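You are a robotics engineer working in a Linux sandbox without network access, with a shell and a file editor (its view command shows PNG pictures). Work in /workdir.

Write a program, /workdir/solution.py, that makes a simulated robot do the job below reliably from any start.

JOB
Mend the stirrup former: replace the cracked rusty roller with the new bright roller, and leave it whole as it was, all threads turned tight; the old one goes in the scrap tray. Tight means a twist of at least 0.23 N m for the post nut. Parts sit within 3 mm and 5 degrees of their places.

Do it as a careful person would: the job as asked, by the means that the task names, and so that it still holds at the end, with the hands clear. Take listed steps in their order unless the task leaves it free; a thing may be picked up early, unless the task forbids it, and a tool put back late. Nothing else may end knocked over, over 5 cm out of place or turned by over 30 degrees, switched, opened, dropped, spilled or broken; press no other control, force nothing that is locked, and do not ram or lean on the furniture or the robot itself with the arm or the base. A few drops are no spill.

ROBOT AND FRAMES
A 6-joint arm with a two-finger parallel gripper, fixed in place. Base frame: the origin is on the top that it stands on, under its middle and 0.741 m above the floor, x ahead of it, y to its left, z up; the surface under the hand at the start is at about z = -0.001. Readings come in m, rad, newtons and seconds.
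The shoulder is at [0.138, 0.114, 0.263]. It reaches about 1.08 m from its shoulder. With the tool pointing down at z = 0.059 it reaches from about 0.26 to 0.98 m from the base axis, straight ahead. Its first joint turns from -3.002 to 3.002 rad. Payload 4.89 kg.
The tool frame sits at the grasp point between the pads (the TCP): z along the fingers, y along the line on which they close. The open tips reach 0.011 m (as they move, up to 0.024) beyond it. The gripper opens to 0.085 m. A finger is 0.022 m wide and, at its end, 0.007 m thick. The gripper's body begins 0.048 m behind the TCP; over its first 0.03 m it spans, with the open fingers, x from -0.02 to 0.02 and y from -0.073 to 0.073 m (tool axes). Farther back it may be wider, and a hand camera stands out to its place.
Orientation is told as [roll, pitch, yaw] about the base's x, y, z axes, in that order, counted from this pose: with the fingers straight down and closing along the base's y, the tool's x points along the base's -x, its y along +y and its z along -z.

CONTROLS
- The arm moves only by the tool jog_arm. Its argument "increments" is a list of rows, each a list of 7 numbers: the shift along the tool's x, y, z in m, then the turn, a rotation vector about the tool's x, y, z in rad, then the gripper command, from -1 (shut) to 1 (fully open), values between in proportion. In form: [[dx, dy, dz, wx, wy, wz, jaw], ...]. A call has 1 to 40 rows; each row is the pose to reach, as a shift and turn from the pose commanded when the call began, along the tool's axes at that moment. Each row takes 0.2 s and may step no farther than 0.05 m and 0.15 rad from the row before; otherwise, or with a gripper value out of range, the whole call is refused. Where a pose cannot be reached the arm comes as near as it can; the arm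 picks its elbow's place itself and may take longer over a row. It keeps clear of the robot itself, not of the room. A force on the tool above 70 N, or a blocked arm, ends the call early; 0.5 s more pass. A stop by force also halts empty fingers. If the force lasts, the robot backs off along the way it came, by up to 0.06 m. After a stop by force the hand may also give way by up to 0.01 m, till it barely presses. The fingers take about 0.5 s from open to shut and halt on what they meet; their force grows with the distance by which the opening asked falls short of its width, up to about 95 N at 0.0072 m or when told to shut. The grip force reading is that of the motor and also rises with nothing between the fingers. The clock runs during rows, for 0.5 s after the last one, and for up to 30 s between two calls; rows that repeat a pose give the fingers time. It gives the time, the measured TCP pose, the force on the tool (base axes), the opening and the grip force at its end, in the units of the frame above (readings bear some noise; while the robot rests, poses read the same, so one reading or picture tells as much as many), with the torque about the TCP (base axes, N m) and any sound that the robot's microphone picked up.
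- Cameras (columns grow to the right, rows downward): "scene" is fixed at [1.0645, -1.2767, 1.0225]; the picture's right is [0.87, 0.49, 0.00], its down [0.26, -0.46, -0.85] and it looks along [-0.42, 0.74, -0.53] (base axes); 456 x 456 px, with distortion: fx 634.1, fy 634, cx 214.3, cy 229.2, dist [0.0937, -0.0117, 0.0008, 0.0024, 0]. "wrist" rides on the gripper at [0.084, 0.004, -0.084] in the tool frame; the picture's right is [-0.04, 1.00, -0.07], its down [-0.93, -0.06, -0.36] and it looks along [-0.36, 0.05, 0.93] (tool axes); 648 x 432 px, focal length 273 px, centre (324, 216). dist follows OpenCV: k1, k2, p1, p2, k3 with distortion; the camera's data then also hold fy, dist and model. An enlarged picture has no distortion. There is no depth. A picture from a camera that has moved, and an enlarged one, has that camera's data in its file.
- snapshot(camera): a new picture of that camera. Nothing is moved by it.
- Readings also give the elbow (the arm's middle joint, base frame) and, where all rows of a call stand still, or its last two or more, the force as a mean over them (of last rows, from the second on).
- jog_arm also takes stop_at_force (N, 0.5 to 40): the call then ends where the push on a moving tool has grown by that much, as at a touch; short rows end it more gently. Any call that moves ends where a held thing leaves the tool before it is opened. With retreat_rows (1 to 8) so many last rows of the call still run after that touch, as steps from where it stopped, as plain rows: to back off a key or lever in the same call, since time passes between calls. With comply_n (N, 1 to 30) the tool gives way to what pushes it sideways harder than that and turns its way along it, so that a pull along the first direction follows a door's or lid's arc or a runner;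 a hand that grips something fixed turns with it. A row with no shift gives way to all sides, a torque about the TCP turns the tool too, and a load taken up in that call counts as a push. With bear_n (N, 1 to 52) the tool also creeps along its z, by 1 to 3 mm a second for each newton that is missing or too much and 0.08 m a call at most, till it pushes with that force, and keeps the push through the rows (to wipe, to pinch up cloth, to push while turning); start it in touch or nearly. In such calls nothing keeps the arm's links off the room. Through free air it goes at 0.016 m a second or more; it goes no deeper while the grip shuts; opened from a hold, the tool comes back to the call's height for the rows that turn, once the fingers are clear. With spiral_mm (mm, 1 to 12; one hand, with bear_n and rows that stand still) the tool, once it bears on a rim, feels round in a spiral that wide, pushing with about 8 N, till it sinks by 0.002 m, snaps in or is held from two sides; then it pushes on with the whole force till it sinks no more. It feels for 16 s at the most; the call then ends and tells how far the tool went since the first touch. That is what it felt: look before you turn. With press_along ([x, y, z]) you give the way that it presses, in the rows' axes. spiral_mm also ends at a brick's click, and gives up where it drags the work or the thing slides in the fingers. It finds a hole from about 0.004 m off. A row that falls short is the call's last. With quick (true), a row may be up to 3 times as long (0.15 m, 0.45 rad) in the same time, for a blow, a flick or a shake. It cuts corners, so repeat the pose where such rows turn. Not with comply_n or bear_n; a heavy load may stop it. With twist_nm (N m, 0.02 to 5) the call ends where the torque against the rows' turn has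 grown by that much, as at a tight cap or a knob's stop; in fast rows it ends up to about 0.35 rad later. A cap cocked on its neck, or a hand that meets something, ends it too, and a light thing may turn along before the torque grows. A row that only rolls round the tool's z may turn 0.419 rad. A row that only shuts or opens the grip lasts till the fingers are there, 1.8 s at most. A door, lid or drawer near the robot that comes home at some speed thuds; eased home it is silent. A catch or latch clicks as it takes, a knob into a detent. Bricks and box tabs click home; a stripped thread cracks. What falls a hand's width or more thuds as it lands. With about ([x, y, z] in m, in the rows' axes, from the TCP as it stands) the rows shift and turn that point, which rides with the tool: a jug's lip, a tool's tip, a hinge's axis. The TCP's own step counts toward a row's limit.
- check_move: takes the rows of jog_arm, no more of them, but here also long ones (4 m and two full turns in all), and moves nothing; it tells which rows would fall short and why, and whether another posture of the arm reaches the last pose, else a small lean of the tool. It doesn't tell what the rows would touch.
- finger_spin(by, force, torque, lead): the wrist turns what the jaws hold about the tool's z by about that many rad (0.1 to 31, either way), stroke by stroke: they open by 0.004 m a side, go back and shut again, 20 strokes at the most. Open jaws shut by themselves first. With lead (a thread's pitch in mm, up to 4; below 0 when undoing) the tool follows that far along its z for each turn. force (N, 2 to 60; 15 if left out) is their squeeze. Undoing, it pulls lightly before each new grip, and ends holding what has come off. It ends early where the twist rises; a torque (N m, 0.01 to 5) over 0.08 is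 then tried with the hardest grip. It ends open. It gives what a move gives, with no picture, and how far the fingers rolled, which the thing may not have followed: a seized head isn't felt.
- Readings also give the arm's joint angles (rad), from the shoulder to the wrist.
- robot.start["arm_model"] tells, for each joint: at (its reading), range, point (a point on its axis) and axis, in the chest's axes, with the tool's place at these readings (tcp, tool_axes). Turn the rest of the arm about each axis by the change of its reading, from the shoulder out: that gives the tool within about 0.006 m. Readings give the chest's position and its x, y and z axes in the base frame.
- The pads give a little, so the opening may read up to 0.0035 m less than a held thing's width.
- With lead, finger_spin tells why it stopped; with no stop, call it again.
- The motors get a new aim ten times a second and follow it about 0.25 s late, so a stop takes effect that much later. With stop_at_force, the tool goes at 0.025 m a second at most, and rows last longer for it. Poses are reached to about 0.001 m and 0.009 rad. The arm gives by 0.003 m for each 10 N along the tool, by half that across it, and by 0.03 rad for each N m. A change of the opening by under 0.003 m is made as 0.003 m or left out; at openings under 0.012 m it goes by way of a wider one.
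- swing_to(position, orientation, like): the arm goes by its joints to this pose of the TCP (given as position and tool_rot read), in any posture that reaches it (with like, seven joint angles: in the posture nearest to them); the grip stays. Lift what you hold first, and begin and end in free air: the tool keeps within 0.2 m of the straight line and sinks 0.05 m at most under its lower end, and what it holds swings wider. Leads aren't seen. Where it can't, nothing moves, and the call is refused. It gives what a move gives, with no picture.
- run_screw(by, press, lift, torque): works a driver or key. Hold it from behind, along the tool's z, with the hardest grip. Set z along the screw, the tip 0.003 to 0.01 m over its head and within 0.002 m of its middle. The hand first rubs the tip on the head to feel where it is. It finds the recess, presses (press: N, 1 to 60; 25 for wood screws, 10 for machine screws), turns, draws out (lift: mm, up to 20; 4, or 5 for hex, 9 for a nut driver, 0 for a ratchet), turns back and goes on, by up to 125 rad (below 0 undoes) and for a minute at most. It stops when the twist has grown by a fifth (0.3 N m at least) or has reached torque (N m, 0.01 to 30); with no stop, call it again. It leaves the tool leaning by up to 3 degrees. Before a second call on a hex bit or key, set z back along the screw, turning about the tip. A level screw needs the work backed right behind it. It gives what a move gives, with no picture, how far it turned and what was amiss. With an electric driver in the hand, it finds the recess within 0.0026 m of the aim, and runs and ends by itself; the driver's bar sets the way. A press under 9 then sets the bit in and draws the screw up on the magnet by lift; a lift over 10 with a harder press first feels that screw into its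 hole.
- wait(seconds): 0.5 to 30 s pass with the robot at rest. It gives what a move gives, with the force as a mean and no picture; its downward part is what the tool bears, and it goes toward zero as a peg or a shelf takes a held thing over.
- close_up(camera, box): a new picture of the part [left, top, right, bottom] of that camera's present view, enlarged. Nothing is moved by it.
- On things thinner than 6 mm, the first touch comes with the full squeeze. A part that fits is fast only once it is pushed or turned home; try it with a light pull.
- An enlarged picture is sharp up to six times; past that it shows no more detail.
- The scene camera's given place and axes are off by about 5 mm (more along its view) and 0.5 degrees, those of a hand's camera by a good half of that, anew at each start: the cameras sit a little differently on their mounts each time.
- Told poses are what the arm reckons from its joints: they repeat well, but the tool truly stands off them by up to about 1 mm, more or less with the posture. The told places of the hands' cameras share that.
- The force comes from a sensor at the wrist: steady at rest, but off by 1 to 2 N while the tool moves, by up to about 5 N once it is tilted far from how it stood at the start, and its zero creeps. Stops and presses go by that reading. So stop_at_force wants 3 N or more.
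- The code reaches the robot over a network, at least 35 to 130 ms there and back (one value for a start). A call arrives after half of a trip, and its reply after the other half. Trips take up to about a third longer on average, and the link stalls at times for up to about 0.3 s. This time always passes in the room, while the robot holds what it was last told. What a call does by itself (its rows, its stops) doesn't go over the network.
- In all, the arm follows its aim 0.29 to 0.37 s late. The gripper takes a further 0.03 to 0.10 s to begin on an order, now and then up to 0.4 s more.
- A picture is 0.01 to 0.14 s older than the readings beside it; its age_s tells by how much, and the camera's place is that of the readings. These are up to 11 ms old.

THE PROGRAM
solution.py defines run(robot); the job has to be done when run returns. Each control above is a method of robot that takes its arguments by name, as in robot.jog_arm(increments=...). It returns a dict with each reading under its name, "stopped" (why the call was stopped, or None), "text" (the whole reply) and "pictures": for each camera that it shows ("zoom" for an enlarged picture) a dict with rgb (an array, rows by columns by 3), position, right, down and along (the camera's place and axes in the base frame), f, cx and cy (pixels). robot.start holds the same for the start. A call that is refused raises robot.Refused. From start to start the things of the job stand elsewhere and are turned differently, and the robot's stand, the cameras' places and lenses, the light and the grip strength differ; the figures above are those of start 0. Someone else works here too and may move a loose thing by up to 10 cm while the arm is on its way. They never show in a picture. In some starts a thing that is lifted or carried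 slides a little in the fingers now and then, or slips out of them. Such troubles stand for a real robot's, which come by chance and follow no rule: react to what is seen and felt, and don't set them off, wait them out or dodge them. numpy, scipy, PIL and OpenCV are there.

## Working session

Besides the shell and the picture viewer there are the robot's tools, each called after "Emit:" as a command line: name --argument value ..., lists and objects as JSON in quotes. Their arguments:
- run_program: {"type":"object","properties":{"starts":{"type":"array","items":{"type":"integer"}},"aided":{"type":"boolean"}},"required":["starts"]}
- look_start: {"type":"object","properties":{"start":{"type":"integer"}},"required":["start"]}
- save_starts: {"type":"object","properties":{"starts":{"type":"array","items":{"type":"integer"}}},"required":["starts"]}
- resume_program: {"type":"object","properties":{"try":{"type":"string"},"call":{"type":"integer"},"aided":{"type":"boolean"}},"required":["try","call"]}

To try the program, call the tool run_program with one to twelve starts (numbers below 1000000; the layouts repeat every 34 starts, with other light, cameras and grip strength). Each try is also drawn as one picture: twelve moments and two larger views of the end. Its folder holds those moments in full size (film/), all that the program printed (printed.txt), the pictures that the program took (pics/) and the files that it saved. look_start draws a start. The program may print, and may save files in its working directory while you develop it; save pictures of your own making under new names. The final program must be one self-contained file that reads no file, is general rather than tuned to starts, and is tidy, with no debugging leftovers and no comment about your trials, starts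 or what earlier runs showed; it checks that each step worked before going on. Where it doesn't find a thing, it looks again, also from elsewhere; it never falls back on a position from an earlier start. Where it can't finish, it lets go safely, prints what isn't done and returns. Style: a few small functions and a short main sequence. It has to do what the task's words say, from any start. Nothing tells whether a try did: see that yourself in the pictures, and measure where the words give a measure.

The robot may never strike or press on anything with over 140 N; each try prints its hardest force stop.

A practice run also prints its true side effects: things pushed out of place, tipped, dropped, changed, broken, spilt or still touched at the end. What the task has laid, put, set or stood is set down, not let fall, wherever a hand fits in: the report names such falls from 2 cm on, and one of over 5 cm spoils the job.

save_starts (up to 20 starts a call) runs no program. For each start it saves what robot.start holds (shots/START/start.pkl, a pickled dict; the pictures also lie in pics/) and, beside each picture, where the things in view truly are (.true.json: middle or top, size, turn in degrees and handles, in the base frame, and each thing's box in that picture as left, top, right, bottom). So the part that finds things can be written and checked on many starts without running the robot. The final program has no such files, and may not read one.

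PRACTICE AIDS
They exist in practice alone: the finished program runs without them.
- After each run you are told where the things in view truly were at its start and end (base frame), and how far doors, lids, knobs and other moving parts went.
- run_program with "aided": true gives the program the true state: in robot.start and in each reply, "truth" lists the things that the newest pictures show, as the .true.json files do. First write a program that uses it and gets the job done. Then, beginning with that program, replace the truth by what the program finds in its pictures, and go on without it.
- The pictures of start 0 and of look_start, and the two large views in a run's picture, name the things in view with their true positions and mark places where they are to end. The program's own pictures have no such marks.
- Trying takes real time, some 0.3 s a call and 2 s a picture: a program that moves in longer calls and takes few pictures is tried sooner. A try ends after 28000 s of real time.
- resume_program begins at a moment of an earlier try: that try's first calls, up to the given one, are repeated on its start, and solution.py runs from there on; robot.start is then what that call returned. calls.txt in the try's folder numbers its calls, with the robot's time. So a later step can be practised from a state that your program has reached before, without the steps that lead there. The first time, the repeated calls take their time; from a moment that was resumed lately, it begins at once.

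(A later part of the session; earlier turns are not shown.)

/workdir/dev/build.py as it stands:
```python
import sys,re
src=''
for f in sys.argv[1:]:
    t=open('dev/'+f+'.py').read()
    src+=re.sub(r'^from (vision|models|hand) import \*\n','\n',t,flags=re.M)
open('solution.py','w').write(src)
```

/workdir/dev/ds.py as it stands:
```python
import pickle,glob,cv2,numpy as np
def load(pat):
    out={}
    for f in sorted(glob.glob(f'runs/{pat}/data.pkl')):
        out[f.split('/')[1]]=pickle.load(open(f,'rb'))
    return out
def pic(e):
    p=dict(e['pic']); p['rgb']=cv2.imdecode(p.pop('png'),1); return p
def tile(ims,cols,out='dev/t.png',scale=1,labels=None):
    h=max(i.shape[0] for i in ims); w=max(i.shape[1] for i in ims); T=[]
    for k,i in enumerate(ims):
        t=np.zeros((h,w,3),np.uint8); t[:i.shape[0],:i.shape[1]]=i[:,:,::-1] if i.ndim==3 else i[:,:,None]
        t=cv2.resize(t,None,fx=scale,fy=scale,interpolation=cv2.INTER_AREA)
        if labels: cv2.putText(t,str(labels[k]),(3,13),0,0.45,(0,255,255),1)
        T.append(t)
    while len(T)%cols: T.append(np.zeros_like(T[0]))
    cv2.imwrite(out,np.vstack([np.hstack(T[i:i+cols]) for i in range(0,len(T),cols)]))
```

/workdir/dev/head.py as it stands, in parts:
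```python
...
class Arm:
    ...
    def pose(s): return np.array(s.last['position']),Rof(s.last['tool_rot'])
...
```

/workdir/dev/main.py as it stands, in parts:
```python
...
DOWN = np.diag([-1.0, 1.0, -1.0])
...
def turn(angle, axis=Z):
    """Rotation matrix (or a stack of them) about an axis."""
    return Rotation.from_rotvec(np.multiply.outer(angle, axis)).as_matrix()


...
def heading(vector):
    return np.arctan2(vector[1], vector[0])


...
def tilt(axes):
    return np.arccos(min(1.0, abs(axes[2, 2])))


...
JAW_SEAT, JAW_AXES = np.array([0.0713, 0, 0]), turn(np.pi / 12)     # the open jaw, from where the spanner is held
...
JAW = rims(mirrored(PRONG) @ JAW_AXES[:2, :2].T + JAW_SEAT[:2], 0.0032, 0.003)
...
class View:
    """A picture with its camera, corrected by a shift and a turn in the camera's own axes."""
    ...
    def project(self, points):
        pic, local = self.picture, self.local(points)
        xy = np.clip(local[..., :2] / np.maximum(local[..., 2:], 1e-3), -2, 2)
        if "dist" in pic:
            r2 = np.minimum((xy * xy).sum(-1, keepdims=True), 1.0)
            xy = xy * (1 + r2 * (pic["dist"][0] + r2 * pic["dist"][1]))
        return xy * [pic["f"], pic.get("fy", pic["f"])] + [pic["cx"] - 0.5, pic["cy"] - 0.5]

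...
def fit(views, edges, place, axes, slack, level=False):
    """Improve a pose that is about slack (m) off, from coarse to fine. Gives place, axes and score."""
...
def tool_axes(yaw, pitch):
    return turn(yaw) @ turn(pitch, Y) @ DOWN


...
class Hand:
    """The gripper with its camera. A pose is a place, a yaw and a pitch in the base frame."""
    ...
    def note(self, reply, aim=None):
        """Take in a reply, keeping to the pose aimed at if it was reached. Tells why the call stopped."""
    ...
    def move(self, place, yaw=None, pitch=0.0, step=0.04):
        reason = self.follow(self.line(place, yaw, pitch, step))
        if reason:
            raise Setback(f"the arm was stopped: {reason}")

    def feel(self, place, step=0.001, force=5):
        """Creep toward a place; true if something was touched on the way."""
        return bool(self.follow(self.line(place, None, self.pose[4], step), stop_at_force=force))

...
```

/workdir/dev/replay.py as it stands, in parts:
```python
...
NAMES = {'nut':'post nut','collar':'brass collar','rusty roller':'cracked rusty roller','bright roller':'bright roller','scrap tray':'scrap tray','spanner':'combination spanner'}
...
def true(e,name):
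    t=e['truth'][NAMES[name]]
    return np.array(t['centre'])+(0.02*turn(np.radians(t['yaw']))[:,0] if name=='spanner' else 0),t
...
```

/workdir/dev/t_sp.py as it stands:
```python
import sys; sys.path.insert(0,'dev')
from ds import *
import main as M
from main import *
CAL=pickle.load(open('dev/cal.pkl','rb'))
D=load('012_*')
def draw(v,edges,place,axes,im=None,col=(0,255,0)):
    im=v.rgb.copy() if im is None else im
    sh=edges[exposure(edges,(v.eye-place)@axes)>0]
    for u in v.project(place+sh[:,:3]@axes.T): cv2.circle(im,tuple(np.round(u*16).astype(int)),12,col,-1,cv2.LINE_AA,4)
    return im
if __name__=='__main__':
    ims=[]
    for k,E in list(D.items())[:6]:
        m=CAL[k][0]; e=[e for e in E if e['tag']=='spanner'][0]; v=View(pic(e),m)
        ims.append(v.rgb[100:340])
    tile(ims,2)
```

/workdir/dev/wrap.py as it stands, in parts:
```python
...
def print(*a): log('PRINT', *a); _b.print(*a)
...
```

Emit:
run_program --starts '[8]' --aided true

```text
start 8: the program ran to its end; ended at 24 s after 310 calls; force stops 0; side effects: none; picture: runs/015_start8/film.png
truly, at the start (base frame, m): bright roller middle [0.403, -0.288, 0.013], turned 131.0 degrees; brass collar middle [0.343, -0.076, 0.057], turned -49.0 degrees; post nut middle [0.343, -0.076, 0.067], turned -49.0 degrees; cracked rusty roller middle [0.343, -0.076, 0.034], turned -49.0 degrees; mend tray top [0.528, -0.339, 0.001], turned -49.0 degrees; leaflet middle [0.675, -0.014, 0.13], turned -37.0 degrees; combination spanner middle [0.587, -0.234, 0.016], turned -48.0 degrees; stirrup former lever middle [0.3, 0.008, 0.016], turned to 0.0 degrees (shut 0.0, open 100.0); scrap tray middle [0.528, -0.339, 0.014], turned -49.0 degrees
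truly, at the end (base frame, m): bright roller middle [0.403, -0.288, 0.013], turned 131.0 degrees; brass collar middle [0.343, -0.076, 0.057], turned -49.0 degrees; post nut middle [0.343, -0.076, 0.067], turned -49.0 degrees; cracked rusty roller middle [0.343, -0.076, 0.034], turned -49.0 degrees; mend tray top [0.528, -0.339, 0.001], turned -49.0 degrees; leaflet middle [0.675, -0.014, 0.13], turned -37.0 degrees; combination spanner middle [0.587, -0.234, 0.016], turned -48.0 degrees; stirrup former lever middle [0.3, 0.008, 0.016], turned to 0.0 degrees (shut 0.0, open 100.0); scrap tray middle [0.528, -0.339, 0.014], turned -49.0 degrees
truly, parts that move: stirrup former lever turns from 0 (shut) to 100 (open) degrees: 0 at the start, 0 to 0 on the way, 0 at the end
ow 2: the arm would meet the robot's body; short by 0.104 m and 0.0 rad; no clear posture reaches the last pose from here; it does with the tool turned by [0.017, 0.262, 0.0] rad about the base axes)", 'truth': [{'name': 'bright roller', 'centre': [0.403, -0.288, 0.013], 'size': [0.046, 0.046, 0.032], 'yaw': 131.0, 'tilt': 0, 'foot_top_z': [-0.003, 0.029]}, {'name': 'brass collar', 'centre': [0.343, -0.076, 0.057], 'size': [0.036, 0.036, 0.012], 'yaw': -49.0, 'tilt': 0, 'foot_top_z': [0.051, 0.063]}, {'name': 'post nut', 'centre': [0.343, -0.076, 0.067], 'size': [0.017, 0.02, 0.008], 'yaw': -49.0, 'tilt': 0, 'foot_top_z': [0.063, 0.071]}, {'name': 'cracked rusty roller', 'centre': [0.343, -0.076, 0.034], 'size': [0.046, 0.046, 0.032], 'yaw': -49.0, 'tilt': 0, 'foot_top_z': [0.018, 0.05]}, {'name': 'mend tray', 'top': [0.528, -0.339, 0.001], 'size': [0.134, 0.104], 'yaw': -49.0}, {'name': 'leaflet', 'centre': [0.675, -0.014, 0.13], 'size': [0.42, 0.193, 0.265], 'yaw': -37.0, 'tilt': 0, 'foot_top_z':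 [-0.003, 0.262]}, {'name': 'combination spanner', 'centre': [0.587, -0.234, 0.016], 'size': [0.215, 0.039, 0.011], 'yaw': -48.0, 'tilt': 2, 'foot_top_z': [0.009, 0.022], 'handles': [[0.587, -0.235, 0.016]]}, {'name': 'stirrup former lever', 'centre': [0.3, 0.008, 0.016], 'handles': [[0.226, 0.134, 0.016]], 'moves': 'turns', 'axis': [0.0, 0.0, 1.0], 'pivot': [0.343, -0.076, -0.003], 'now': 0.0, 'shut_open': [0.0, 100.0]}, {'name': 'scrap tray', 'centre': [0.528, -0.339, 0.014], 'size': [0.14, 0.11, 0.035], 'yaw': -49.0, 'tilt': 0, 'foot_top_z': [-0.003, 0.032]}]}
yaw 0.7
 0.10 X X X X X . .
 0.05 X X X X X X .
 0.00 X X X X X X .
-0.05 X X X X X X .
-0.10 X X X X X . .
-0.15 X X X X . . .
-0.20 X X X . . . .
-0.25 X . . . . . .
-0.30 . . . . . . .
-0.35 . . . . . . .
-0.40 . . . . . . .
yaw -0.87
 0.10 X X X X X . .
 0.05 X X X X X X .
 0.00 X X X X X X .
-0.05 X X X X X X .
-0.10 X X X X X . .
-0.15 X X X X . . .
-0.20 X X X . . . .
-0.25 X . . . . . .
-0.30 . . . . . . .
-0.35 . . . . . . .
-0.40 . . . . . . .
yaw 2.27
 0.10 X X X X X . .
 0.05 X X X X X X .
 0.00 X X X X X X .
-0.05 X X X X X X .
-0.10 X X X X X X .
-0.15 X X X X X X X
-0.20 X X X X X X X
-0.25 X X X X X X X
-0.30 X X X X X X X
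-0.35 X X X X X X X
-0.40 X X X X X X X
yaw -2.44
 0.10 X X X X X . .
 0.05 X X X X X X .
 0.00 X X X X X X .
-0.05 X X X X X X .
-0.10 X X X X X . .
-0.15 X X X X . . .
-0.20 X X X . . . .
-0.25 X . . . . . .
-0.30 . . . . . . .
-0.35 . . . . . . .
-0.40 . . . . . . .
```

```bash
cd /workdir && head -c 600 runs/015_start8/printed.txt; echo; cat > dev/x_chk.py <<'E'

def run(robot):
    h = Hand(robot)
    def chk(place, yaw):
        poses = [np.r_[place[:2], 0.33, yaw, 0], np.r_[place, yaw, 0]]
        axes = tool_axes(*h.pose[3:])
        rows = [np.r_[(p[:3] - h.pose[:3]) @ axes, Rotation.from_matrix(axes.T @ tool_axes(*p[3:])).as_rotvec(), 0].tolist() for p in poses]
        return robot.check_move(increments=rows)
    for bearing in -1.3, -0.9, -0.45, 0.3, 1.2:
        out = []
        for z in 0.02, 0.04, 0.06, 0.09, 0.12, 0.2, 0.33:
            lo, hi = 0.15, 0.45
            for _ in range(8):
                r = (lo + hi) / 2
                if 'short' in chk(np.array([0.06 + r * np.cos(bearing), r * np.sin(bearing), z]), 0.3)['text']: lo = r
                else: hi = r
            out.append(round(hi, 3))
        print(bearing, out)
    out = []
    for z in 0.02, 0.04, 0.06, 0.09, 0.12, 0.2, 0.33:
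        lo, hi = 0.6, 1.1
        for _ in range(7):
            r = (lo + hi) / 2
            if 'short' in chk(np.array([0.06 + r, 0, z]), 0.3)['text']: hi = r
            else: lo = r
        out.append(round(lo, 3))
    print(out)
    print(chk(np.array([0.305, -0.117, 0.05]), 0.7)['text'][:400].split('truth')[0])
E
python3 dev/build.py main x_chk
```

```text
{'stopped': None, 'text': 'every row is in reach', 'every row is in reach': '', 'truth': [{'name': 'bright roller', 'centre': [0.403, -0.288, 0.013], 'size': [0.046, 0.046, 0.032], 'yaw': 131.0, 'tilt': 0, 'foot_top_z': [-0.003, 0.029]}, {'name': 'brass collar', 'centre': [0.343, -0.076, 0.057], 'size': [0.036, 0.036, 0.012], 'yaw': -49.0, 'tilt': 0, 'foot_top_z': [0.051, 0.063]}, {'name': 'post nut', 'centre': [0.343, -0.076, 0.067], 'size': [0.017, 0.02, 0.008], 'yaw': -49.0, 'tilt': 0, 'foot_top_z': [0.063, 0.071]}, {'name': 'cracked rusty roller', 'centre': [0.343, -0.076, 0.034], 'size': 
```

Emit:
run_program --starts '[19]' --aided true

```text
start 19: the program ran to its end; ended at 20 s after 330 calls; force stops 0; side effects: none; picture: runs/016_start19/film.png
truly, at the start (base frame, m): bright roller middle [0.396, -0.304, 0.009], turned 51.0 degrees; brass collar middle [0.305, -0.117, 0.053], turned -44.0 degrees; post nut middle [0.305, -0.117, 0.063], turned -44.0 degrees; cracked rusty roller middle [0.305, -0.117, 0.031], turned -44.0 degrees; mend tray top [0.47, -0.424, -0.003], turned -20.0 degrees; leaflet middle [0.554, 0.007, 0.126], turned -43.0 degrees; combination spanner middle [0.563, -0.253, 0.012], turned -43.0 degrees; stirrup former lever middle [0.255, -0.038, 0.012], turned to 0.0 degrees (shut 0.0, open 100.0)
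truly, at the end (base frame, m): bright roller middle [0.396, -0.304, 0.009], turned 51.0 degrees; brass collar middle [0.305, -0.117, 0.053], turned -44.0 degrees; post nut middle [0.305, -0.117, 0.063], turned -44.0 degrees; cracked rusty roller middle [0.305, -0.117, 0.031], turned -44.0 degrees; mend tray top [0.47, -0.424, -0.003], turned -20.0 degrees; leaflet middle [0.554, 0.007, 0.126], turned -43.0 degrees; combination spanner middle [0.563, -0.253, 0.012], turned -43.0 degrees; stirrup former lever middle [0.255, -0.038, 0.012], turned to 0.0 degrees (shut 0.0, open 100.0)
truly, parts that move: stirrup former lever turns from 0 (shut) to 100 (open) degrees: 0 at the start, 0 to 0 on the way, 0 at the end
-1.3 [0.304, 0.304, 0.302, 0.284, 0.253, 0.192, 0.164]
-0.9 [0.285, 0.281, 0.275, 0.268, 0.253, 0.212, 0.173]
-0.45 [0.285, 0.281, 0.275, 0.268, 0.253, 0.213, 0.176]
0.3 [0.285, 0.281, 0.275, 0.268, 0.253, 0.195, 0.17]
1.2 [0.39, 0.39, 0.39, 0.39, 0.39, 0.39, 0.39]
[0.87, 0.87, 0.87, 0.87, 0.87, 0.87, 0.87]
would fall short: row 2 (row 2: the arm would meet the robot's body; short by 0.028 m and 0.0 rad; no clear posture reaches the last pose from here; it does with the tool turned by [-0.192, -0.175, 0.0] rad about the base axes)
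```

```bash
cd /workdir && cat > dev/x_chk.py <<'E'

def run(robot):
    h = Hand(robot)
    def chk(place, yaw, pitch):
        poses = [np.r_[place[:2], 0.2, yaw, pitch], np.r_[place, yaw, pitch]]
        axes = tool_axes(*h.pose[3:])
        rows = [np.r_[(p[:3] - h.pose[:3]) @ axes, Rotation.from_matrix(axes.T @ tool_axes(*p[3:])).as_rotvec(), 0].tolist() for p in poses]
        return robot.check_move(increments=rows)
    for yaw in np.radians([-135, -105, -75, -45, -15, 15, 45, 75]):
        out = []
        for pitch in -0.26, -0.13, -0.06, 0, 0.06, 0.13, 0.26:
            lo, hi = 0.0, 0.16
            for _ in range(7):
                z = (lo + hi) / 2
                if 'short' in chk(np.array([0.305, -0.117, z]), yaw, pitch)['text']: lo = z
                else: hi = z
            out.append(round(hi, 3))
        print(round(np.degrees(yaw)), out)
    h.move(np.array([0.305, -0.117, 0.2]), 0.8)
    h.move(np.array([0.305, -0.117, 0.11]), 0.8)
    r = robot.jog_arm(increments=[[0, 0, 0.002 * k, 0, 0, 0, 1] for k in range(1, 26)])
    print(r['position'], r['joint angles'], [l for l in r['text'].split('\n') if 'reach' in l or 'joints' in l])
E
python3 dev/build.py main x_chk
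```

```text
(no output)
```

Emit:
run_program --starts '[19]' --aided true

```text
start 19: the program ran to its end; ended at 32 s after 395 calls; force stops 0; side effects: none; picture: runs/017_start19/film.png
truly, at the start (base frame, m): bright roller middle [0.396, -0.304, 0.009], turned 51.0 degrees; brass collar middle [0.305, -0.117, 0.053], turned -44.0 degrees; post nut middle [0.305, -0.117, 0.063], turned -44.0 degrees; cracked rusty roller middle [0.305, -0.117, 0.031], turned -44.0 degrees; mend tray top [0.47, -0.424, -0.003], turned -20.0 degrees; leaflet middle [0.554, 0.007, 0.126], turned -43.0 degrees; combination spanner middle [0.563, -0.253, 0.012], turned -43.0 degrees; stirrup former lever middle [0.255, -0.038, 0.012], turned to 0.0 degrees (shut 0.0, open 100.0)
truly, at the end (base frame, m): bright roller middle [0.396, -0.304, 0.009], turned 51.0 degrees; brass collar middle [0.305, -0.117, 0.053], turned -44.0 degrees; post nut middle [0.305, -0.117, 0.063], turned -44.0 degrees; cracked rusty roller middle [0.305, -0.117, 0.031], turned -44.0 degrees; mend tray top [0.47, -0.424, -0.003], turned -20.0 degrees; stirrup former lever middle [0.255, -0.038, 0.012], turned to 0.0 degrees (shut 0.0, open 100.0); leaflet middle [0.554, 0.007, 0.126], turned -43.0 degrees; combination spanner middle [0.563, -0.253, 0.012], turned -43.0 degrees; scrap tray middle [0.47, -0.424, 0.011], turned -20.0 degrees
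truly, parts that move: stirrup former lever turns from 0 (shut) to 100 (open) degrees: 0 at the start, 0 to 0 on the way, 0 at the end
-135 [0.001, 0.025, 0.057, 0.075, 0.092, 0.103, 0.109]
-105 [0.105, 0.096, 0.086, 0.075, 0.062, 0.034, 0.001]
-75 [0.16, 0.133, 0.109, 0.075, 0.028, 0.001, 0.001]
-45 [0.16, 0.146, 0.116, 0.075, 0.001, 0.001, 0.001]
-15 [0.16, 0.145, 0.116, 0.075, 0.001, 0.001, 0.001]
15 [0.156, 0.131, 0.109, 0.075, 0.022, 0.001, 0.001]
45 [0.109, 0.103, 0.092, 0.075, 0.057, 0.025, 0.001]
75 [0.001, 0.034, 0.062, 0.075, 0.086, 0.095, 0.105]
[0.3051, -0.1172, 0.0768] [-0.963, 0.01, 0.0, 2.786, 2.791, 1.571, -1.763] ["out of reach, approached as far as the arm can: row 18 (row 18: the arm would meet the robot's body; short by 0.003 m and 0.0 rad)", "joints allow a turn about the tool's z of: [0.0, -1.222]"]
```

```bash
cd /workdir && cat > dev/t_held.py <<'E'
from replay import *
from t_sp import draw
CAL=pickle.load(open('dev/cal.pkl','rb'))
D={**load('009_*'),**load('010_*'),**load('012_*')}
rng=np.random.default_rng(1); ims=[]
for name in sys.argv[1:]:
  th=TH[name]; rows=[]
  for k,E in D.items():
    for e in E:
        if e['tag']!='held '+NAMES[name]: continue
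        v=View(pic(e),CAL[k][0]); A=Rotation.from_euler('xyz',e['rot']).as_matrix()@DOWN; at=np.array(e['pos']); c,t=true(e,name)
        o=(c-at)@A; ax=turn(e['rot'][2]+np.pi/2)
        R=[]
        for n in range(2):
            p,a,s=fit([v],th.edges,at+A@(o*[0,0,1]+rng.uniform(-1,1,3)*[0.0015,0.0003,0.0015]*n),ax,0.001)
            R.append(np.r_[(p-c)@A*1e3,np.degrees((a[:,2]@A)[:2]),s])
        rows.append(R[0])
        print(name,k[4:].ljust(8),'true',o*1e3,t['tilt'],R[0],R[1])
        if len(ims)<6: ims.append(draw(v,th.edges,p,a))
  print(np.mean(rows,0),np.std(rows,0))
tile(ims,3,scale=0.7)
E
python3 dev/t_held.py nut | tail -32
```

```text
nut start1   true [ 0.78  0.34 20.4 ] 1 [-1.   -0.24  1.2   1.33  3.82  0.42] [-1.   -0.24  1.2   1.33  3.86  0.42]
nut start1   true [ 0.26 -0.22 21.1 ] 0 [-1.26  0.41  0.99  0.46 -0.38  0.4 ] [-1.25  0.41  0.99  0.43 -0.38  0.4 ]
nut start10  true [-0.34  0.58 20.8 ] 1 [-0.32 -0.56 -0.07 -1.07 -1.43  0.48] [-0.31 -0.56 -0.09 -1.07 -1.46  0.48]
nut start10  true [-0.13  0.55 19.2 ] 0 [-0.35 -0.65  1.14  0.66  0.34  0.39] [ 1.17 -0.39 -0.68 -1.   -1.16  0.4 ]
nut start11  true [ 0.25  0.14 18.7 ] 1 [-1.92  0.16  2.08  1.75  0.6   0.46] [-1.9   0.16  2.07  1.73  0.58  0.46]
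nut start11  true [-0.83 -0.32 21.9 ] 0 [-0.98  0.46  2.37  0.97 -0.12  0.46] [-0.96  0.46  2.34  0.93 -0.08  0.46]
nut start14  true [ 1.58 -0.08 19.69] 1 [-2.47 -0.25  2.16  0.06  1.04  0.41] [-2.46 -0.26  2.14  0.02  1.06  0.41]
nut start14  true [ 0.35 -0.24 22.1 ] 0 [-4.92 -0.17  5.8   5.62 -0.88  0.45] [-4.65 -0.16  5.52  5.11 -0.84  0.45]
nut start2   true [ 0.87  0.06 21.6 ] 1 [-2.3   0.29  1.46  0.45  1.14  0.47] [-2.29  0.3   1.44  0.42  1.11  0.47]
nut start2   true [ 0.36 -0.2  21.  ] 0 [-1.54  0.39  1.04  0.45  0.53  0.41] [-1.56  0.39  1.06  0.47  0.56  0.41]
nut start4   true [ 0.15  0.1  21.1 ] 2 [-10.49  -0.14  12.28  14.     1.64   0.39] [-11.04  -0.07  13.07  14.     1.57   0.38]
nut start4   true [-0.11  1.16 21.49] 0 [ 1.07 -1.18 -2.03 -0.99  0.43  0.39] [-0.92 -0.74  0.44  1.49 -0.68  0.39]
nut start5   true [-0.02 -0.2  21.4 ] 1 [-0.98  0.61  1.22  2.15  1.65  0.52] [-0.96  0.61  1.2   2.1   1.62  0.52]
nut start5   true [ 0.21  0.27 21.7 ] 0 [-0.57  0.3   1.4   1.21 -0.62  0.51] [-0.58  0.3   1.41  1.25 -0.66  0.51]
nut start6   true [-0.58  0.4  22.1 ] 1 [-0.45 -0.25  0.82  2.22  2.18  0.44] [-0.47 -0.25  0.85  2.24  2.2   0.44]
nut start6   true [ 0.18  0.09 21.2 ] 0 [-0.54  0.59  0.19  0.56 -1.05  0.43] [-0.54  0.59  0.19  0.59 -1.06  0.43]
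nut start7   true [-0.72  0.56 19.9 ] 0 [-1.11  0.02  2.07  1.92  0.61  0.49] [-1.12  0.02  2.07  1.93  0.65  0.49]
nut start7   true [ 0.21 -0.04 20.5 ] 0 [-1.56 -0.02  2.04  0.82  1.18  0.5 ] [-1.57 -0.01  2.06  0.86  1.18  0.5 ]
nut start7   true [-0.61 -0.82 21.5 ] 0 [-0.67  1.04  1.07  0.08 -0.42  0.49] [-0.67  1.03  1.08  0.1  -0.43  0.49]
[-1.7   0.04  1.96  1.72  0.54  0.45] [2.38 0.51 2.82 3.21 1.23 0.04]
```

View /workdir/dev/t.png

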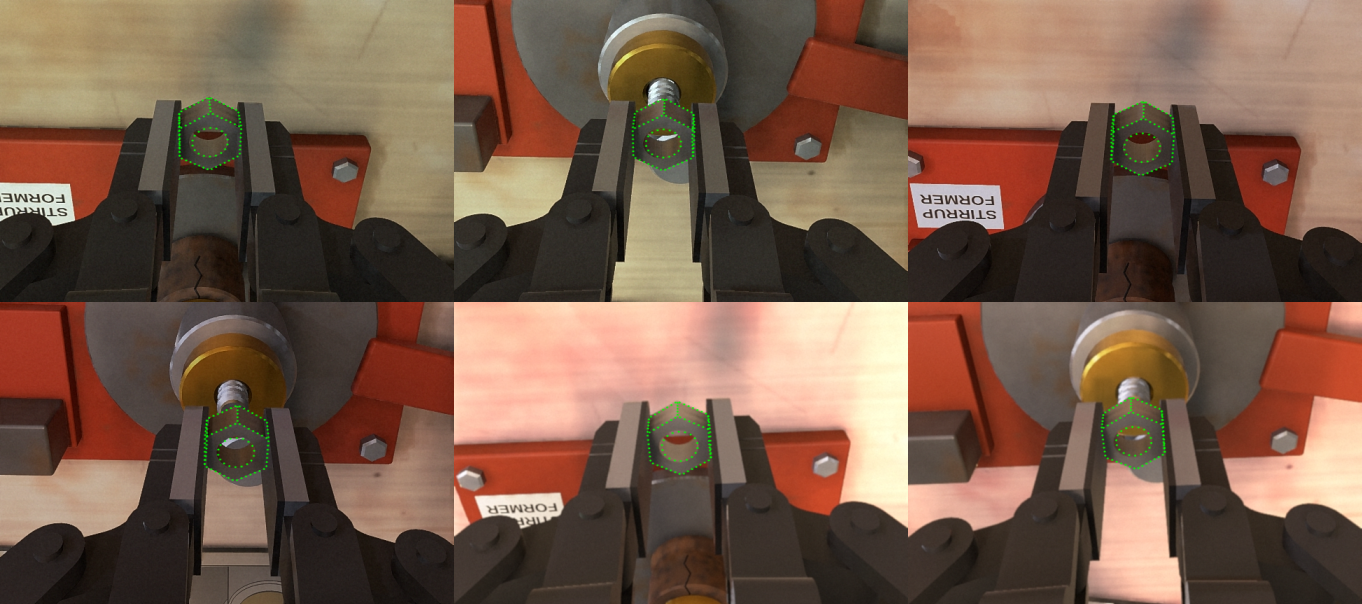

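```bash
cd /workdir && python3 dev/t_held.py collar "bright roller" "rusty roller" | cut -c1-110
```

```text
collar start1   true [-0.72  0.14 19.6 ] 0 [-0.74 -0.24  0.88 -0.23 -0.23  0.61] [-0.69 -0.25  0.83 -0.2  -0.1
collar start1   true [ 0.25 -0.02 18.5 ] 0 [-1.13  0.17  1.   -0.24 -0.18  0.6 ] [-1.14  0.17  1.01 -0.23 -0.1
collar start1   true [ 0.2  -0.33 18.9 ] 0 [-1.39  0.14  0.98  0.18 -0.13  0.58] [-1.38  0.14  0.96  0.16 -0.1
collar start10  true [-0.6   0.41 18.7 ] 0 [ 0.16 -0.46  0.64 -0.36 -0.07  0.66] [ 0.21 -0.45  0.59 -0.47 -0.1
collar start10  true [ 0.39  0.82 20.1 ] 0 [-1.2  -0.65  0.25 -0.06 -0.14  0.62] [-1.19 -0.66  0.24 -0.09 -0.1
collar start11  true [ 0.39  0.65 19.5 ] 0 [-0.91 -0.6   1.32  0.07  0.34  0.63] [-0.89 -0.61  1.31  0.06  0.3
collar start11  true [-0.87  0.54 19.6 ] 0 [-0.68 -0.52  1.12 -0.47  0.08  0.64] [-0.65 -0.52  1.09 -0.49  0.1
collar start14  true [ 0.04 -0.26 18.3 ] 0 [-1.46  0.08  1.05  0.02 -0.36  0.66] [-1.45  0.08  1.05  0.02 -0.3
collar start14  true [-1.17 -0.04 18.8 ] 0 [-1.4  -0.03  1.76 -0.04  0.    0.64] [-1.4  -0.03  1.77 -0.12  0.0
collar start2   true [-0.17  0.53 19.5 ] 0 [-1.49 -0.64  0.65 -0.46 -0.37  0.65] [-1.47 -0.64  0.63 -0.47 -0.3
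collar start2   true [ 0.08 -0.25 20.  ] 0 [-1.17  0.21  0.65  0.26 -0.02  0.64] [-1.22  0.22  0.7   0.29  0.0
collar start4   true [ 0.01  1.06 19.5 ] 1 [-0.38 -1.48  0.49 -0.44 -0.35  0.64] [-0.45 -1.48  0.57 -0.36 -0.4
collar start4   true [ 1.9   0.41 17.59] 1 [-0.91 -0.46  0.89 -0.24  0.39  0.6 ] [-0.92 -0.46  0.9  -0.28  0.3
collar start5   true [-0.51  0.22 19.2 ] 0 [-0.77 -0.14  1.18 -0.16  0.34  0.72] [-0.79 -0.14  1.2  -0.14  0.3
collar start5   true [-0.2   0.23 19.3 ] 0 [-0.13 -0.16  0.82 -0.16  0.01  0.7 ] [-0.14 -0.16  0.83 -0.19 -0.1
collar start6   true [ 0.14  0.26 18.7 ] 0 [-0.65 -0.02  1.07 -0.06  0.02  0.68] [-0.65 -0.02  1.06 -0.05 -0.0
collar start6   true [-0.24 -0.15 18.5 ] 0 [-0.05  0.07  1.12 -0.06  0.27  0.64] [-0.07  0.07  1.14 -0.08  0.2
collar start7   true [ 0.31  0.55 21.1 ] 0 [-0.67 -0.65  0.94 -0.48  0.04  0.69] [-0.67 -0.65  0.94 -0.49  0.0
collar start7   true [ 1.35 -0.03 18.8 ] 0 [-1.05  0.22  1.58 -0.16  0.01  0.63] [-0.98  0.21  1.51 -0.27  0.1
[-0.84 -0.27  0.97 -0.16 -0.02  0.64] [0.47 0.42 0.35 0.21 0.23 0.03]
bright roller start1   true [-0.39 -0.51 18.2 ] 0 [-0.45  0.51  0.28  0.2   0.13  0.6 ] [-0.39  0.49  0.25  0.
bright roller start10  true [ 0.35  0.52 18.2 ] 0 [-0.17 -0.99  0.07 -0.1  -0.    0.55] [-0.18 -0.98  0.08 -0.
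bright roller start11  true [ 0.7  -0.19 17.8 ] 0 [-1.    0.2   1.66 -0.29 -0.04  0.63] [-1.    0.21  1.65 -0.
bright roller start14  true [ 0.6   0.06 17.7 ] 1 [-1.39 -0.12  0.99  0.23  0.16  0.62] [-1.32 -0.11  0.94  0.
bright roller start2   true [-0.66 -0.25 17.8 ] 0 [-1.18  0.17  0.69  0.04  0.08  0.63] [-1.18  0.18  0.69  0.
bright roller start4   true [-0.55  0.62 18.2 ] 0 [-0.38 -0.79  0.37  0.14  0.02  0.56] [-0.37 -0.79  0.36  0.
bright roller start5   true [-0.57  0.38 18.3 ] 0 [-0.13 -0.23  0.76 -0.41  0.18  0.57] [-0.14 -0.23  0.77 -0.
bright roller start5   true [ 0.14  0.22 17.7 ] 0 [-0.77 -0.41  1.39 -0.02  0.1   0.58] [-0.79 -0.41  1.4  -0.
bright roller start6   true [-0.5  -0.01 19.  ] 0 [ 0.24  0.31 -0.12 -0.07 -0.04  0.6 ] [ 0.25  0.31 -0.13 -0.
bright roller start7   true [-0.3  -0.37 17.2 ] 1 [-0.22  0.29  1.37  0.02  0.39  0.64] [-0.21  0.29  1.35  0.
[-0.55 -0.11  0.75 -0.03  0.1   0.6 ] [0.49 0.47 0.57 0.19 0.12 0.03]
rusty roller start1   true [-0.06  0.24 17.1 ] 0 [-1.01 -0.07  0.73  0.26  0.17  0.56] [-1.01 -0.07  0.73  0.2
rusty roller start10  true [-0.09  0.68 17.7 ] 0 [ 0.51 -0.65  0.19 -0.24  0.47  0.55] [ 0.53 -0.64  0.17 -0.2
rusty roller start11  true [ 0.1 -0.1 17.5] 0 [-0.51  0.09  1.67 -0.37 -0.03  0.5 ] [-0.52  0.1   1.69 -0.36 -
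rusty roller start14  true [ 0.43 -0.19 19.4 ] 0 [-1.22 -0.03  1.07  0.04  0.5   0.53] [-1.24 -0.03  1.08  0.0
rusty roller start2   true [ 0.58  0.48 17.1 ] 0 [-1.32 -0.44  0.58  0.07  0.16  0.59] [-1.35 -0.46  0.61  0.0
rusty roller start4   true [ 0.3   0.54 18.3 ] 0 [-0.7  -0.64  0.74 -0.36  0.01  0.52] [-0.69 -0.64  0.73 -0.3
rusty roller start5   true [ 0.21 -0.04 18.6 ] 0 [-0.71  0.22  0.88  0.06 -0.05  0.63] [-0.71  0.21  0.88  0.0
rusty roller start6   true [-0.64  0.04 17.8 ] 0 [ 0.19  0.02  0.71 -0.16  0.16  0.52] [ 0.21  0.01  0.68 -0.2
rusty roller start7   true [ 0.11  0.77 18.2 ] 0 [-0.16 -0.58  1.   -0.23  0.37  0.57] [-0.15 -0.58  1.   -0.2
[-0.55 -0.23  0.84 -0.1   0.2   0.55] [0.59 0.32 0.38 0.21 0.2  0.04]
```

```bash
cd /workdir && cat > dev/t_jaw.py <<'E'
from replay import *
from t_sp import draw
E={e['tag']:e for e in load('014_start8')['014_start8']}
mount=E['231']['mount']; ims=[]
for tag in '242','244','291','293':
    e=E[tag]; v=View(pic(e),mount); t=e['truth']['combination spanner']; at=np.array(e['pos'])
    A=turn(e['rot'][2]+np.pi)@turn(-0.035,Y)
    p,a,s=fit([v],JAW,at-Z*0.0217,A,0.002)
    j=p+a@JAW_SEAT
    print(tag,'tcp',at*1e3,'truth',t['centre'],t['foot_top_z'],t['tilt'],t['yaw'],'| jaw',j*1e3,'tilt %.1f'%np.degrees(tilt(a)),'%.2f'%s,'dir %.1f'%np.degrees(heading(a@JAW_AXES[:,0])),'nut',e['truth']['post nut']['centre'],e['truth']['post nut']['yaw'])
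    ims.append(draw(v,JAW,p,a))
tile(ims,2,scale=0.8)
E
python3 dev/t_jaw.py; grep -n "^246 " -A2 runs/014_start8/log.txt | cut -c1-420; grep -n "jog_arm\|slide" runs/013_start8/log.txt 2>/dev/null | tail -12 | cut -c1-220; grep -n "def use_spanner\|def spanner" -A32 dev/aided3.py | head -60
```

```text
242 tcp [ 341.9 -175.2  118.4] truth [0.339, -0.195, 0.096] [0.089, 0.102] 1 85.0 | jaw [ 345.23 -101.87   98.71] tilt 4.2 0.56 dir 101.4 nut [0.343, -0.076, 0.067] -49.0
244 tcp [ 344.3 -176.9  104.4] truth [0.341, -0.196, 0.082] [0.075, 0.088] 1 85.0 | jaw [ 348.27 -103.42   84.6 ] tilt 3.2 0.59 dir 101.1 nut [0.343, -0.076, 0.067] -49.0
291 tcp [ 342.6 -175.9  118.4] truth [0.34, -0.197, 0.096] [0.089, 0.102] 2 86.0 | jaw [ 345.65 -104.12   98.94] tilt 3.0 0.55 dir 100.6 nut [0.343, -0.076, 0.067] -49.0
293 tcp [ 344.6 -175.9  104.8] truth [0.342, -0.197, 0.082] [0.076, 0.088] 2 86.0 | jaw [ 347.49 -103.68   85.29] tilt 0.6 0.57 dir 101.5 nut [0.343, -0.076, 0.067] -49.0
481:246 jog_arm 32 rows [0.0307, -0.0087, 0.0, 0.0, 0.0, 0.0, -1.0] 8 -> t 414.8 p [0.3443, -0.1765, 0.0904] r [0.003, -0.008, -1.655] F [-0.2, -0.2, -0.5] T [-0.02, 0.05, 0.05] w 0.0189 g 29.8 stopped in row 6: the force on the tool changed by as much as was asked; the commanded pose now lies on the row's line, as far along as the tool got
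482-     | stops so far: 2, the hardest at 70 N
483-247 jog_arm 6 rows [-0.0289, 0.0081, 0.0002, 0.0, 0.008, -0.0, -1.0] -> t 416.9 p [0.3496, -0.2063, 0.0892] r [0.0, 0.007, -1.663] F [0.3, 0.7, -1.3] T [-0.12, 0.05, 0.0] w 0.0189 g 29.4 
1:1 jog_arm {'increments': '1 rows [0.0, 0.0, -0.0174, -0.0, -0.002, -0.0, 1.0]'} -> t 0.9 p [0.5031, -0.104, 0.3302] r [0.0, 0.0, 0.003] F [0.5, 0.3, -0.4] T [-0.08, 0.09, 0.01] w 0.0853 g 0.0 
3:3 jog_arm {'increments': '6 rows [-0.0835, -0.1305, 0.0, 0.0, 0.0, -0.73, 1.0]'} -> t 2.9 p [0.5871, -0.2342, 0.3295] r [0.002, -0.002, 0.735] F [-0.1, 0.4, 0.0] T [-0.08, 0.0, 0.0] w 0.0853 g 0.1 
4:4 jog_arm {'increments': '6 rows [0.0301, 0.0001, 0.2239, 0.0001, -0.5996, 0.0004, 1.0]'} -> t 4.9 p [0.5653, -0.2539, 0.1066] r [0.0, -0.604, 0.735] F [-0.4, 1.7, -0.6] T [-0.17, -0.08, -0.09] w 0.0853 g 0.1 
6:6 jog_arm {'increments': '2 rows [-0.0133, -0.08, 0.0335, 0.0002, 0.1008, 0.0003, 1.0]'} -> t 6.1 p [0.6408, -0.2937, 0.0858] r [0.005, -0.498, 0.733] F [-0.6, 1.3, -0.5] T [-0.17, -0.09, -0.1] w 0.0853 g 0.1 
9:9 jog_arm {'increments': '13 rows [-0.0383, 0.0801, -0.0703, -0.3916, 0.3916, -1.5351, 1.0]'} -> t 9.6 p [0.5869, -0.2345, 0.1657] r [0.004, -0.004, 2.307] F [0.4, 0.2, 0.3] T [-0.04, 0.07, 0.01] w 0.0853 g 0.1 
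10:10 jog_arm {'increments': '2 rows [0.02, -0.0001, 0.0699, 0.0, 0.0008, 0.0, -0.0588]'} -> t 11.4 p [0.6001, -0.2485, 0.0957] r [0.002, -0.002, 2.307] F [-0.1, 0.5, 1.0] T [-0.11, -0.03, 0.05] w 0.0399 g 0.1 
12:12 jog_arm {'increments': '1 rows [0.0001, 0.0, 0.043, -0.0, 0.0004, -0.0, -0.0588]'} -> t 12.4 p [0.6009, -0.2494, 0.0537] r [0.004, -0.002, 2.307] F [0.3, 0.4, 0.4] T [-0.09, 0.05, 0.02] w 0.0399 g 0.1 
13:13 jog_arm {'increments': '16 rows [-0.0001, 0.0, 0.0152, 0.0, 0.0004, 0.0, -0.0588]', 'stop_at_force': 5} -> t 16.3 p [0.6009, -0.2485, 0.0381] r [0.004, -0.002, 2.307] F [0.5, 0.2, 0.8] T [-0.05, 0.07, 0.02] w 0.039
14:14 jog_arm {'increments': '1 rows [0.0, 0.0, 0.0, 0.0, 0.0, 0.0, -1.0]'} -> t 17.5 p [0.6009, -0.2496, 0.0383] r [0.002, 0.0, 2.307] F [0.6, 0.5, 1.5] T [-0.01, 0.13, 0.01] w 0.0189 g 29.8 
15:15 jog_arm {'increments': '7 rows [-0.0, 0.0, -0.09, 0.0, 0.0003, 0.0, -1.0]'} -> t 19.6 p [0.6001, -0.2486, 0.1278] r [0.004, -0.002, 2.307] F [0.1, 0.4, -1.4] T [-0.11, 0.01, 0.01] w 0.0189 g 30.1 
```

View /workdir/dev/t.png

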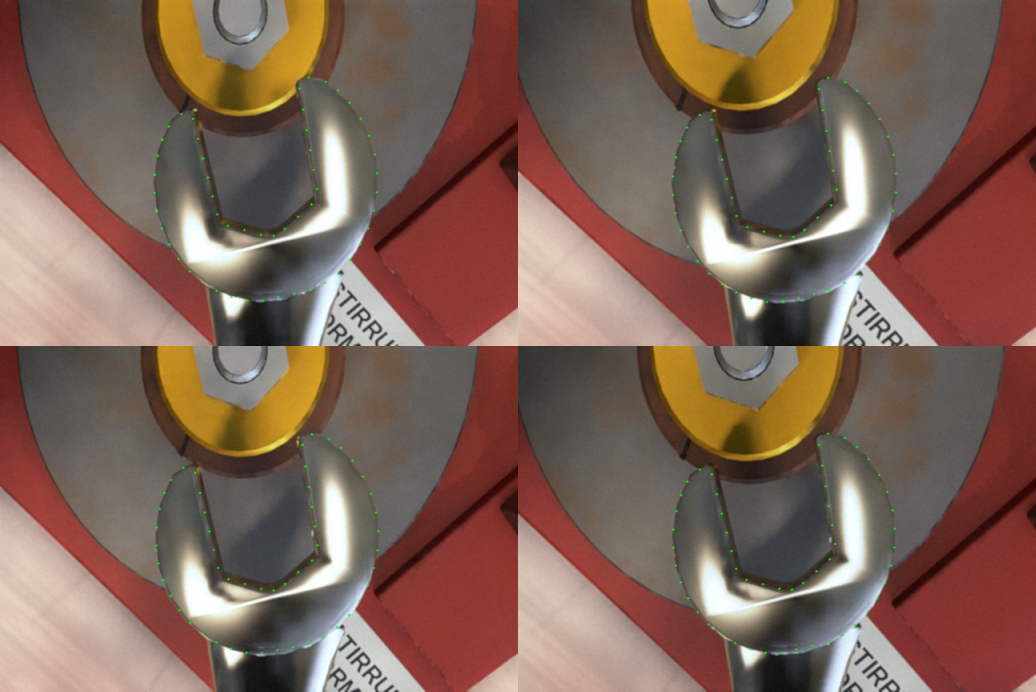

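```bash
cd /workdir && cat > dev/x_sl.py <<'E'

def run(robot):
    h = Hand.__new__(Hand); h.robot, h.load, h.opening = robot, None, 0
    h.note(robot.start)
    def show(r):
        T = {t['name']: t for t in r.get('truth', [])}
        print(r.get('position'), r.get('tool_rot'), r.get('ft_force'), r.get('torque'), *[(T[n]['centre'], T[n]['foot_top_z'], T[n]['tilt']) for n in ('combination spanner', 'brass collar') if n in T])
        return T
    r = robot.snapshot(camera='scene'); show(r)
    u = View(r['pictures']['scene']).project(np.array([0.345, -0.095, 0.068]))
    robot.close_up(camera='scene', box=[int(u[0] - 38), int(u[1] - 38), int(u[0] + 38), int(u[1] + 38)])
    for k in range(8):
        r = robot.jog_arm(increments=[[0.00096, -0.00027, 0, 0, 0, 0, -1]] * 3); show(r)
    robot.close_up(camera='scene', box=[int(u[0] - 38), int(u[1] - 38), int(u[0] + 38), int(u[1] + 38)])
    robot.close_up(camera='wrist', box=[230, 30, 410, 150])
E
python3 dev/build.py main x_sl; sed -n 240,248p runs/014_start8/calls.txt | cut -c1-150
```

```text
240 403.9 s jog_arm
241 410.4 s jog_arm
242 410.5 s close_up
243 411.7 s jog_arm
244 411.8 s close_up
245 413.0 s jog_arm
246 414.8 s jog_arm
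247 416.9 s jog_arm
248 418.3 s jog_arm
```

Emit:
resume_program --try "014_start8" --call 245 --aided true

```text
start 8: the program ran to its end; ended at 424 s after 12 calls; force stops 2, the hardest at 70 N; side effects: mend spanner is still touched; picture: runs/018_start8/film.png
truly, at the start (base frame, m): bright roller middle [0.403, -0.288, 0.013], turned 131.0 degrees; brass collar middle [0.343, -0.076, 0.057], turned -49.0 degrees; post nut middle [0.343, -0.076, 0.067], turned -49.0 degrees; cracked rusty roller middle [0.343, -0.076, 0.034], turned -49.0 degrees; mend tray top [0.528, -0.339, 0.001], turned -49.0 degrees; leaflet middle [0.675, -0.014, 0.13], turned -37.0 degrees; combination spanner middle [0.587, -0.234, 0.016], turned -48.0 degrees; stirrup former lever middle [0.3, 0.008, 0.016], turned to 0.0 degrees (shut 0.0, open 100.0); scrap tray middle [0.528, -0.339, 0.014], turned -49.0 degrees
truly, at the end (base frame, m): bright roller middle [0.403, -0.288, 0.013], turned 131.0 degrees; brass collar middle [0.343, -0.076, 0.057], turned -49.0 degrees; post nut middle [0.343, -0.076, 0.067], turned -49.0 degrees; cracked rusty roller middle [0.343, -0.076, 0.034], turned -49.0 degrees; mend tray top [0.528, -0.339, 0.001], turned -49.0 degrees; combination spanner middle [0.341, -0.196, 0.07], turned 86.0 degrees; stirrup former lever middle [0.3, 0.008, 0.016], turned to 0.0 degrees (shut 0.0, open 100.0); scrap tray middle [0.528, -0.339, 0.014], turned -49.0 degrees; leaflet middle [0.675, -0.014, 0.13], turned -37.0 degrees
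truly, parts that move: stirrup former lever turns from 0 (shut) to 100 (open) degrees: 0 at the start, 0 to 0 on the way, 0 at the end
None None None None ([0.342, -0.196, 0.067], [0.061, 0.074], 1)
[0.3444, -0.1769, 0.0898] [0.002, -0.002, -1.656] [-0.1, -2.2, -0.4] [-0.15, 0.02, 0.05] ([0.342, -0.196, 0.067], [0.06, 0.074], 1)
[0.3444, -0.1768, 0.0901] [0.004, -0.005, -1.656] [-0.1, -4.8, -0.2] [-0.21, 0.04, 0.07] ([0.341, -0.196, 0.067], [0.06, 0.075], 1)
[0.3442, -0.1766, 0.0905] [0.004, -0.01, -1.656] [-0.5, -6.8, -0.8] [-0.36, 0.04, 0.12] ([0.341, -0.196, 0.068], [0.06, 0.076], 2)
[0.344, -0.1762, 0.0906] [0.003, -0.011, -1.655] [-0.6, -6.7, -0.7] [-0.37, 0.05, 0.13] ([0.341, -0.196, 0.068], [0.06, 0.076], 2)
[0.3434, -0.1759, 0.0909] [0.003, -0.014, -1.655] [-0.7, -10.1, -0.5] [-0.37, 0.08, 0.17] ([0.341, -0.196, 0.068], [0.06, 0.076], 2)
[0.3435, -0.1757, 0.0912] [0.002, -0.017, -1.65] [-2.1, -13.5, -0.2] [-0.4, 0.08, 0.33] ([0.341, -0.196, 0.069], [0.06, 0.077], 2)
[0.3431, -0.1755, 0.0916] [0.004, -0.022, -1.653] [-1.0, -15.8, -0.6] [-0.54, 0.08, 0.26] ([0.34, -0.196, 0.069], [0.06, 0.078], 2)
[0.3432, -0.1754, 0.0921] [0.003, -0.028, -1.651] [-1.3, -18.8, -0.9] [-0.65, 0.11, 0.32] ([0.341, -0.196, 0.07], [0.06, 0.079], 2)
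```

```bash
cd /workdir && ls runs/018_start8/pics | head; python3 - <<'E'
import sys,glob; sys.path.insert(0,'dev')
from ds import *
F=[f for f in sorted(glob.glob('runs/018_start8/pics/*.png')) if 'zoom' in f][-3:]; print(F)
tile([cv2.imread(f)[:,:,::-1] for f in F],3,scale=0.75)
E
```

```text
280_scene.json
280_scene.png
281_zoom.json
281_zoom.png
290_zoom.json
290_zoom.png
291_zoom.json
291_zoom.png
['runs/018_start8/pics/281_zoom.png', 'runs/018_start8/pics/290_zoom.png', 'runs/018_start8/pics/291_zoom.png']
```

View /workdir/dev/t.png

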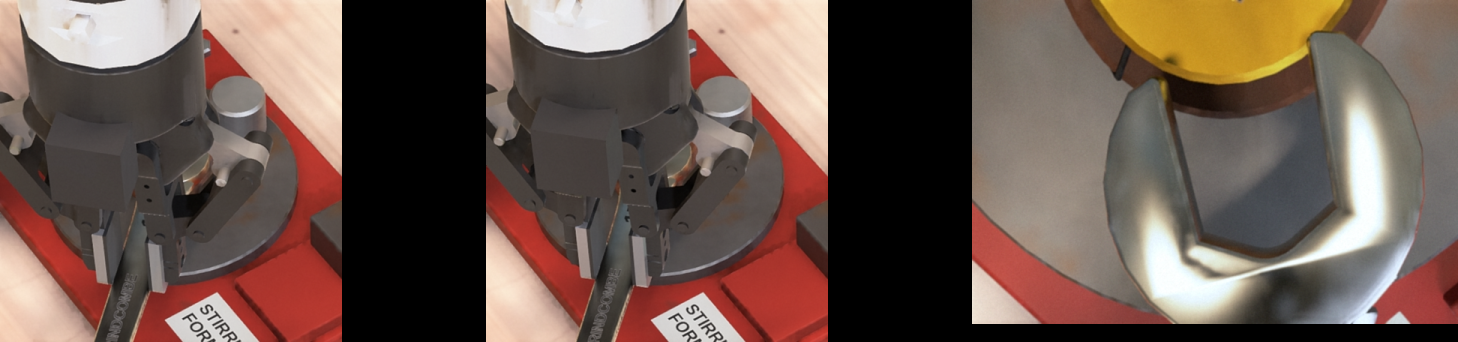

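```bash
cd /workdir && cat > dev/x_sl.py <<'E'

def run(robot):
    h = Hand.__new__(Hand); h.robot, h.load, h.opening = robot, None, 0
    h.note(robot.start)
    p0 = h.pose.copy(); fwd = turn(np.radians(101)) @ X; side = np.cross(Z, fwd)
    for dz, ds in (0, 0), (2, 0), (4, 0), (6, 0), (10, 0), (0, 3), (0, -3), (0, 0), (-2, 0):
        a = p0[:3] + dz * 1e-3 * Z + ds * 1e-3 * side
        h.move(a - 0.008 * fwd, p0[3], step=0.004)
        hit = h.feel(a + 0.012 * fwd, force=5)
        r = robot.wait(seconds=0.5)
        T = {t['name']: t for t in r.get('truth', [])}; t = T.get('combination spanner', {})
        print(dz, ds, hit, 'advance %.1f' % ((h.at - a) @ fwd * 1e3), 'z', h.at[2], r['ft_force'], r['torque'], t.get('foot_top_z'))
        h.move(h.pose[:3] - 0.02 * fwd, p0[3], step=0.004)
E
python3 dev/build.py main x_sl
```

```text
(no output)
```

Emit:
resume_program --try "014_start8" --call 245 --aided true

```text
start 8: the program ran to its end; ended at 490 s after 36 calls; force stops 0; side effects: mend spanner is still touched; picture: runs/019_start8/film.png
truly, at the start (base frame, m): bright roller middle [0.403, -0.288, 0.013], turned 131.0 degrees; brass collar middle [0.343, -0.076, 0.057], turned -49.0 degrees; post nut middle [0.343, -0.076, 0.067], turned -49.0 degrees; cracked rusty roller middle [0.343, -0.076, 0.034], turned -49.0 degrees; mend tray top [0.528, -0.339, 0.001], turned -49.0 degrees; leaflet middle [0.675, -0.014, 0.13], turned -37.0 degrees; combination spanner middle [0.587, -0.234, 0.016], turned -48.0 degrees; stirrup former lever middle [0.3, 0.008, 0.016], turned to 0.0 degrees (shut 0.0, open 100.0); scrap tray middle [0.528, -0.339, 0.014], turned -49.0 degrees
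truly, at the end (base frame, m): bright roller middle [0.403, -0.288, 0.013], turned 131.0 degrees; cracked rusty roller middle [0.343, -0.076, 0.034], turned -49.0 degrees; mend tray top [0.528, -0.339, 0.001], turned -49.0 degrees; combination spanner middle [0.346, -0.216, 0.065], turned 86.0 degrees; stirrup former lever middle [0.3, 0.008, 0.016], turned to 0.0 degrees (shut 0.0, open 100.0); scrap tray middle [0.528, -0.339, 0.014], turned -49.0 degrees; leaflet middle [0.675, -0.014, 0.13], turned -37.0 degrees
truly, parts that move: stirrup former lever turns from 0 (shut) to 100 (open) degrees: 0 at the start, 0 to 0 on the way, 0 at the end
0 0 True advance 0.4 z 0.0899 [-0.2, -0.1, -1.0] [-0.13, 0.05, 0.03] [0.061, 0.074]
2 0 False advance 12.3 z 0.092 [0.1, 0.3, -0.9] [-0.07, 0.0, 0.0] [0.063, 0.075]
4 0 False advance 11.3 z 0.0941 [0.1, 0.0, -1.1] [-0.04, 0.06, 0.04] [0.065, 0.078]
6 0 False advance 10.9 z 0.0963 [-1.3, -0.2, -0.7] [-0.03, 0.09, 0.14] [0.067, 0.079]
10 0 False advance 12.5 z 0.1 [0.1, 0.3, -1.0] [-0.06, 0.02, 0.02] [0.071, 0.083]
0 3 True advance 10.1 z 0.0903 [1.4, -0.7, -0.3] [-0.03, -0.01, -0.13] [0.061, 0.074]
0 -3 True advance 10.0 z 0.0898 [0.3, -0.2, -1.0] [-0.12, 0.06, 0.01] [0.06, 0.073]
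0 0 False advance 11.8 z 0.0896 [-0.2, 0.4, -1.6] [-0.07, 0.01, 0.03] [0.06, 0.074]
-2 0 True advance 0.1 z 0.0885 [0.0, -0.7, -1.6] [-0.07, 0.0, 0.01] [0.059, 0.072]
```

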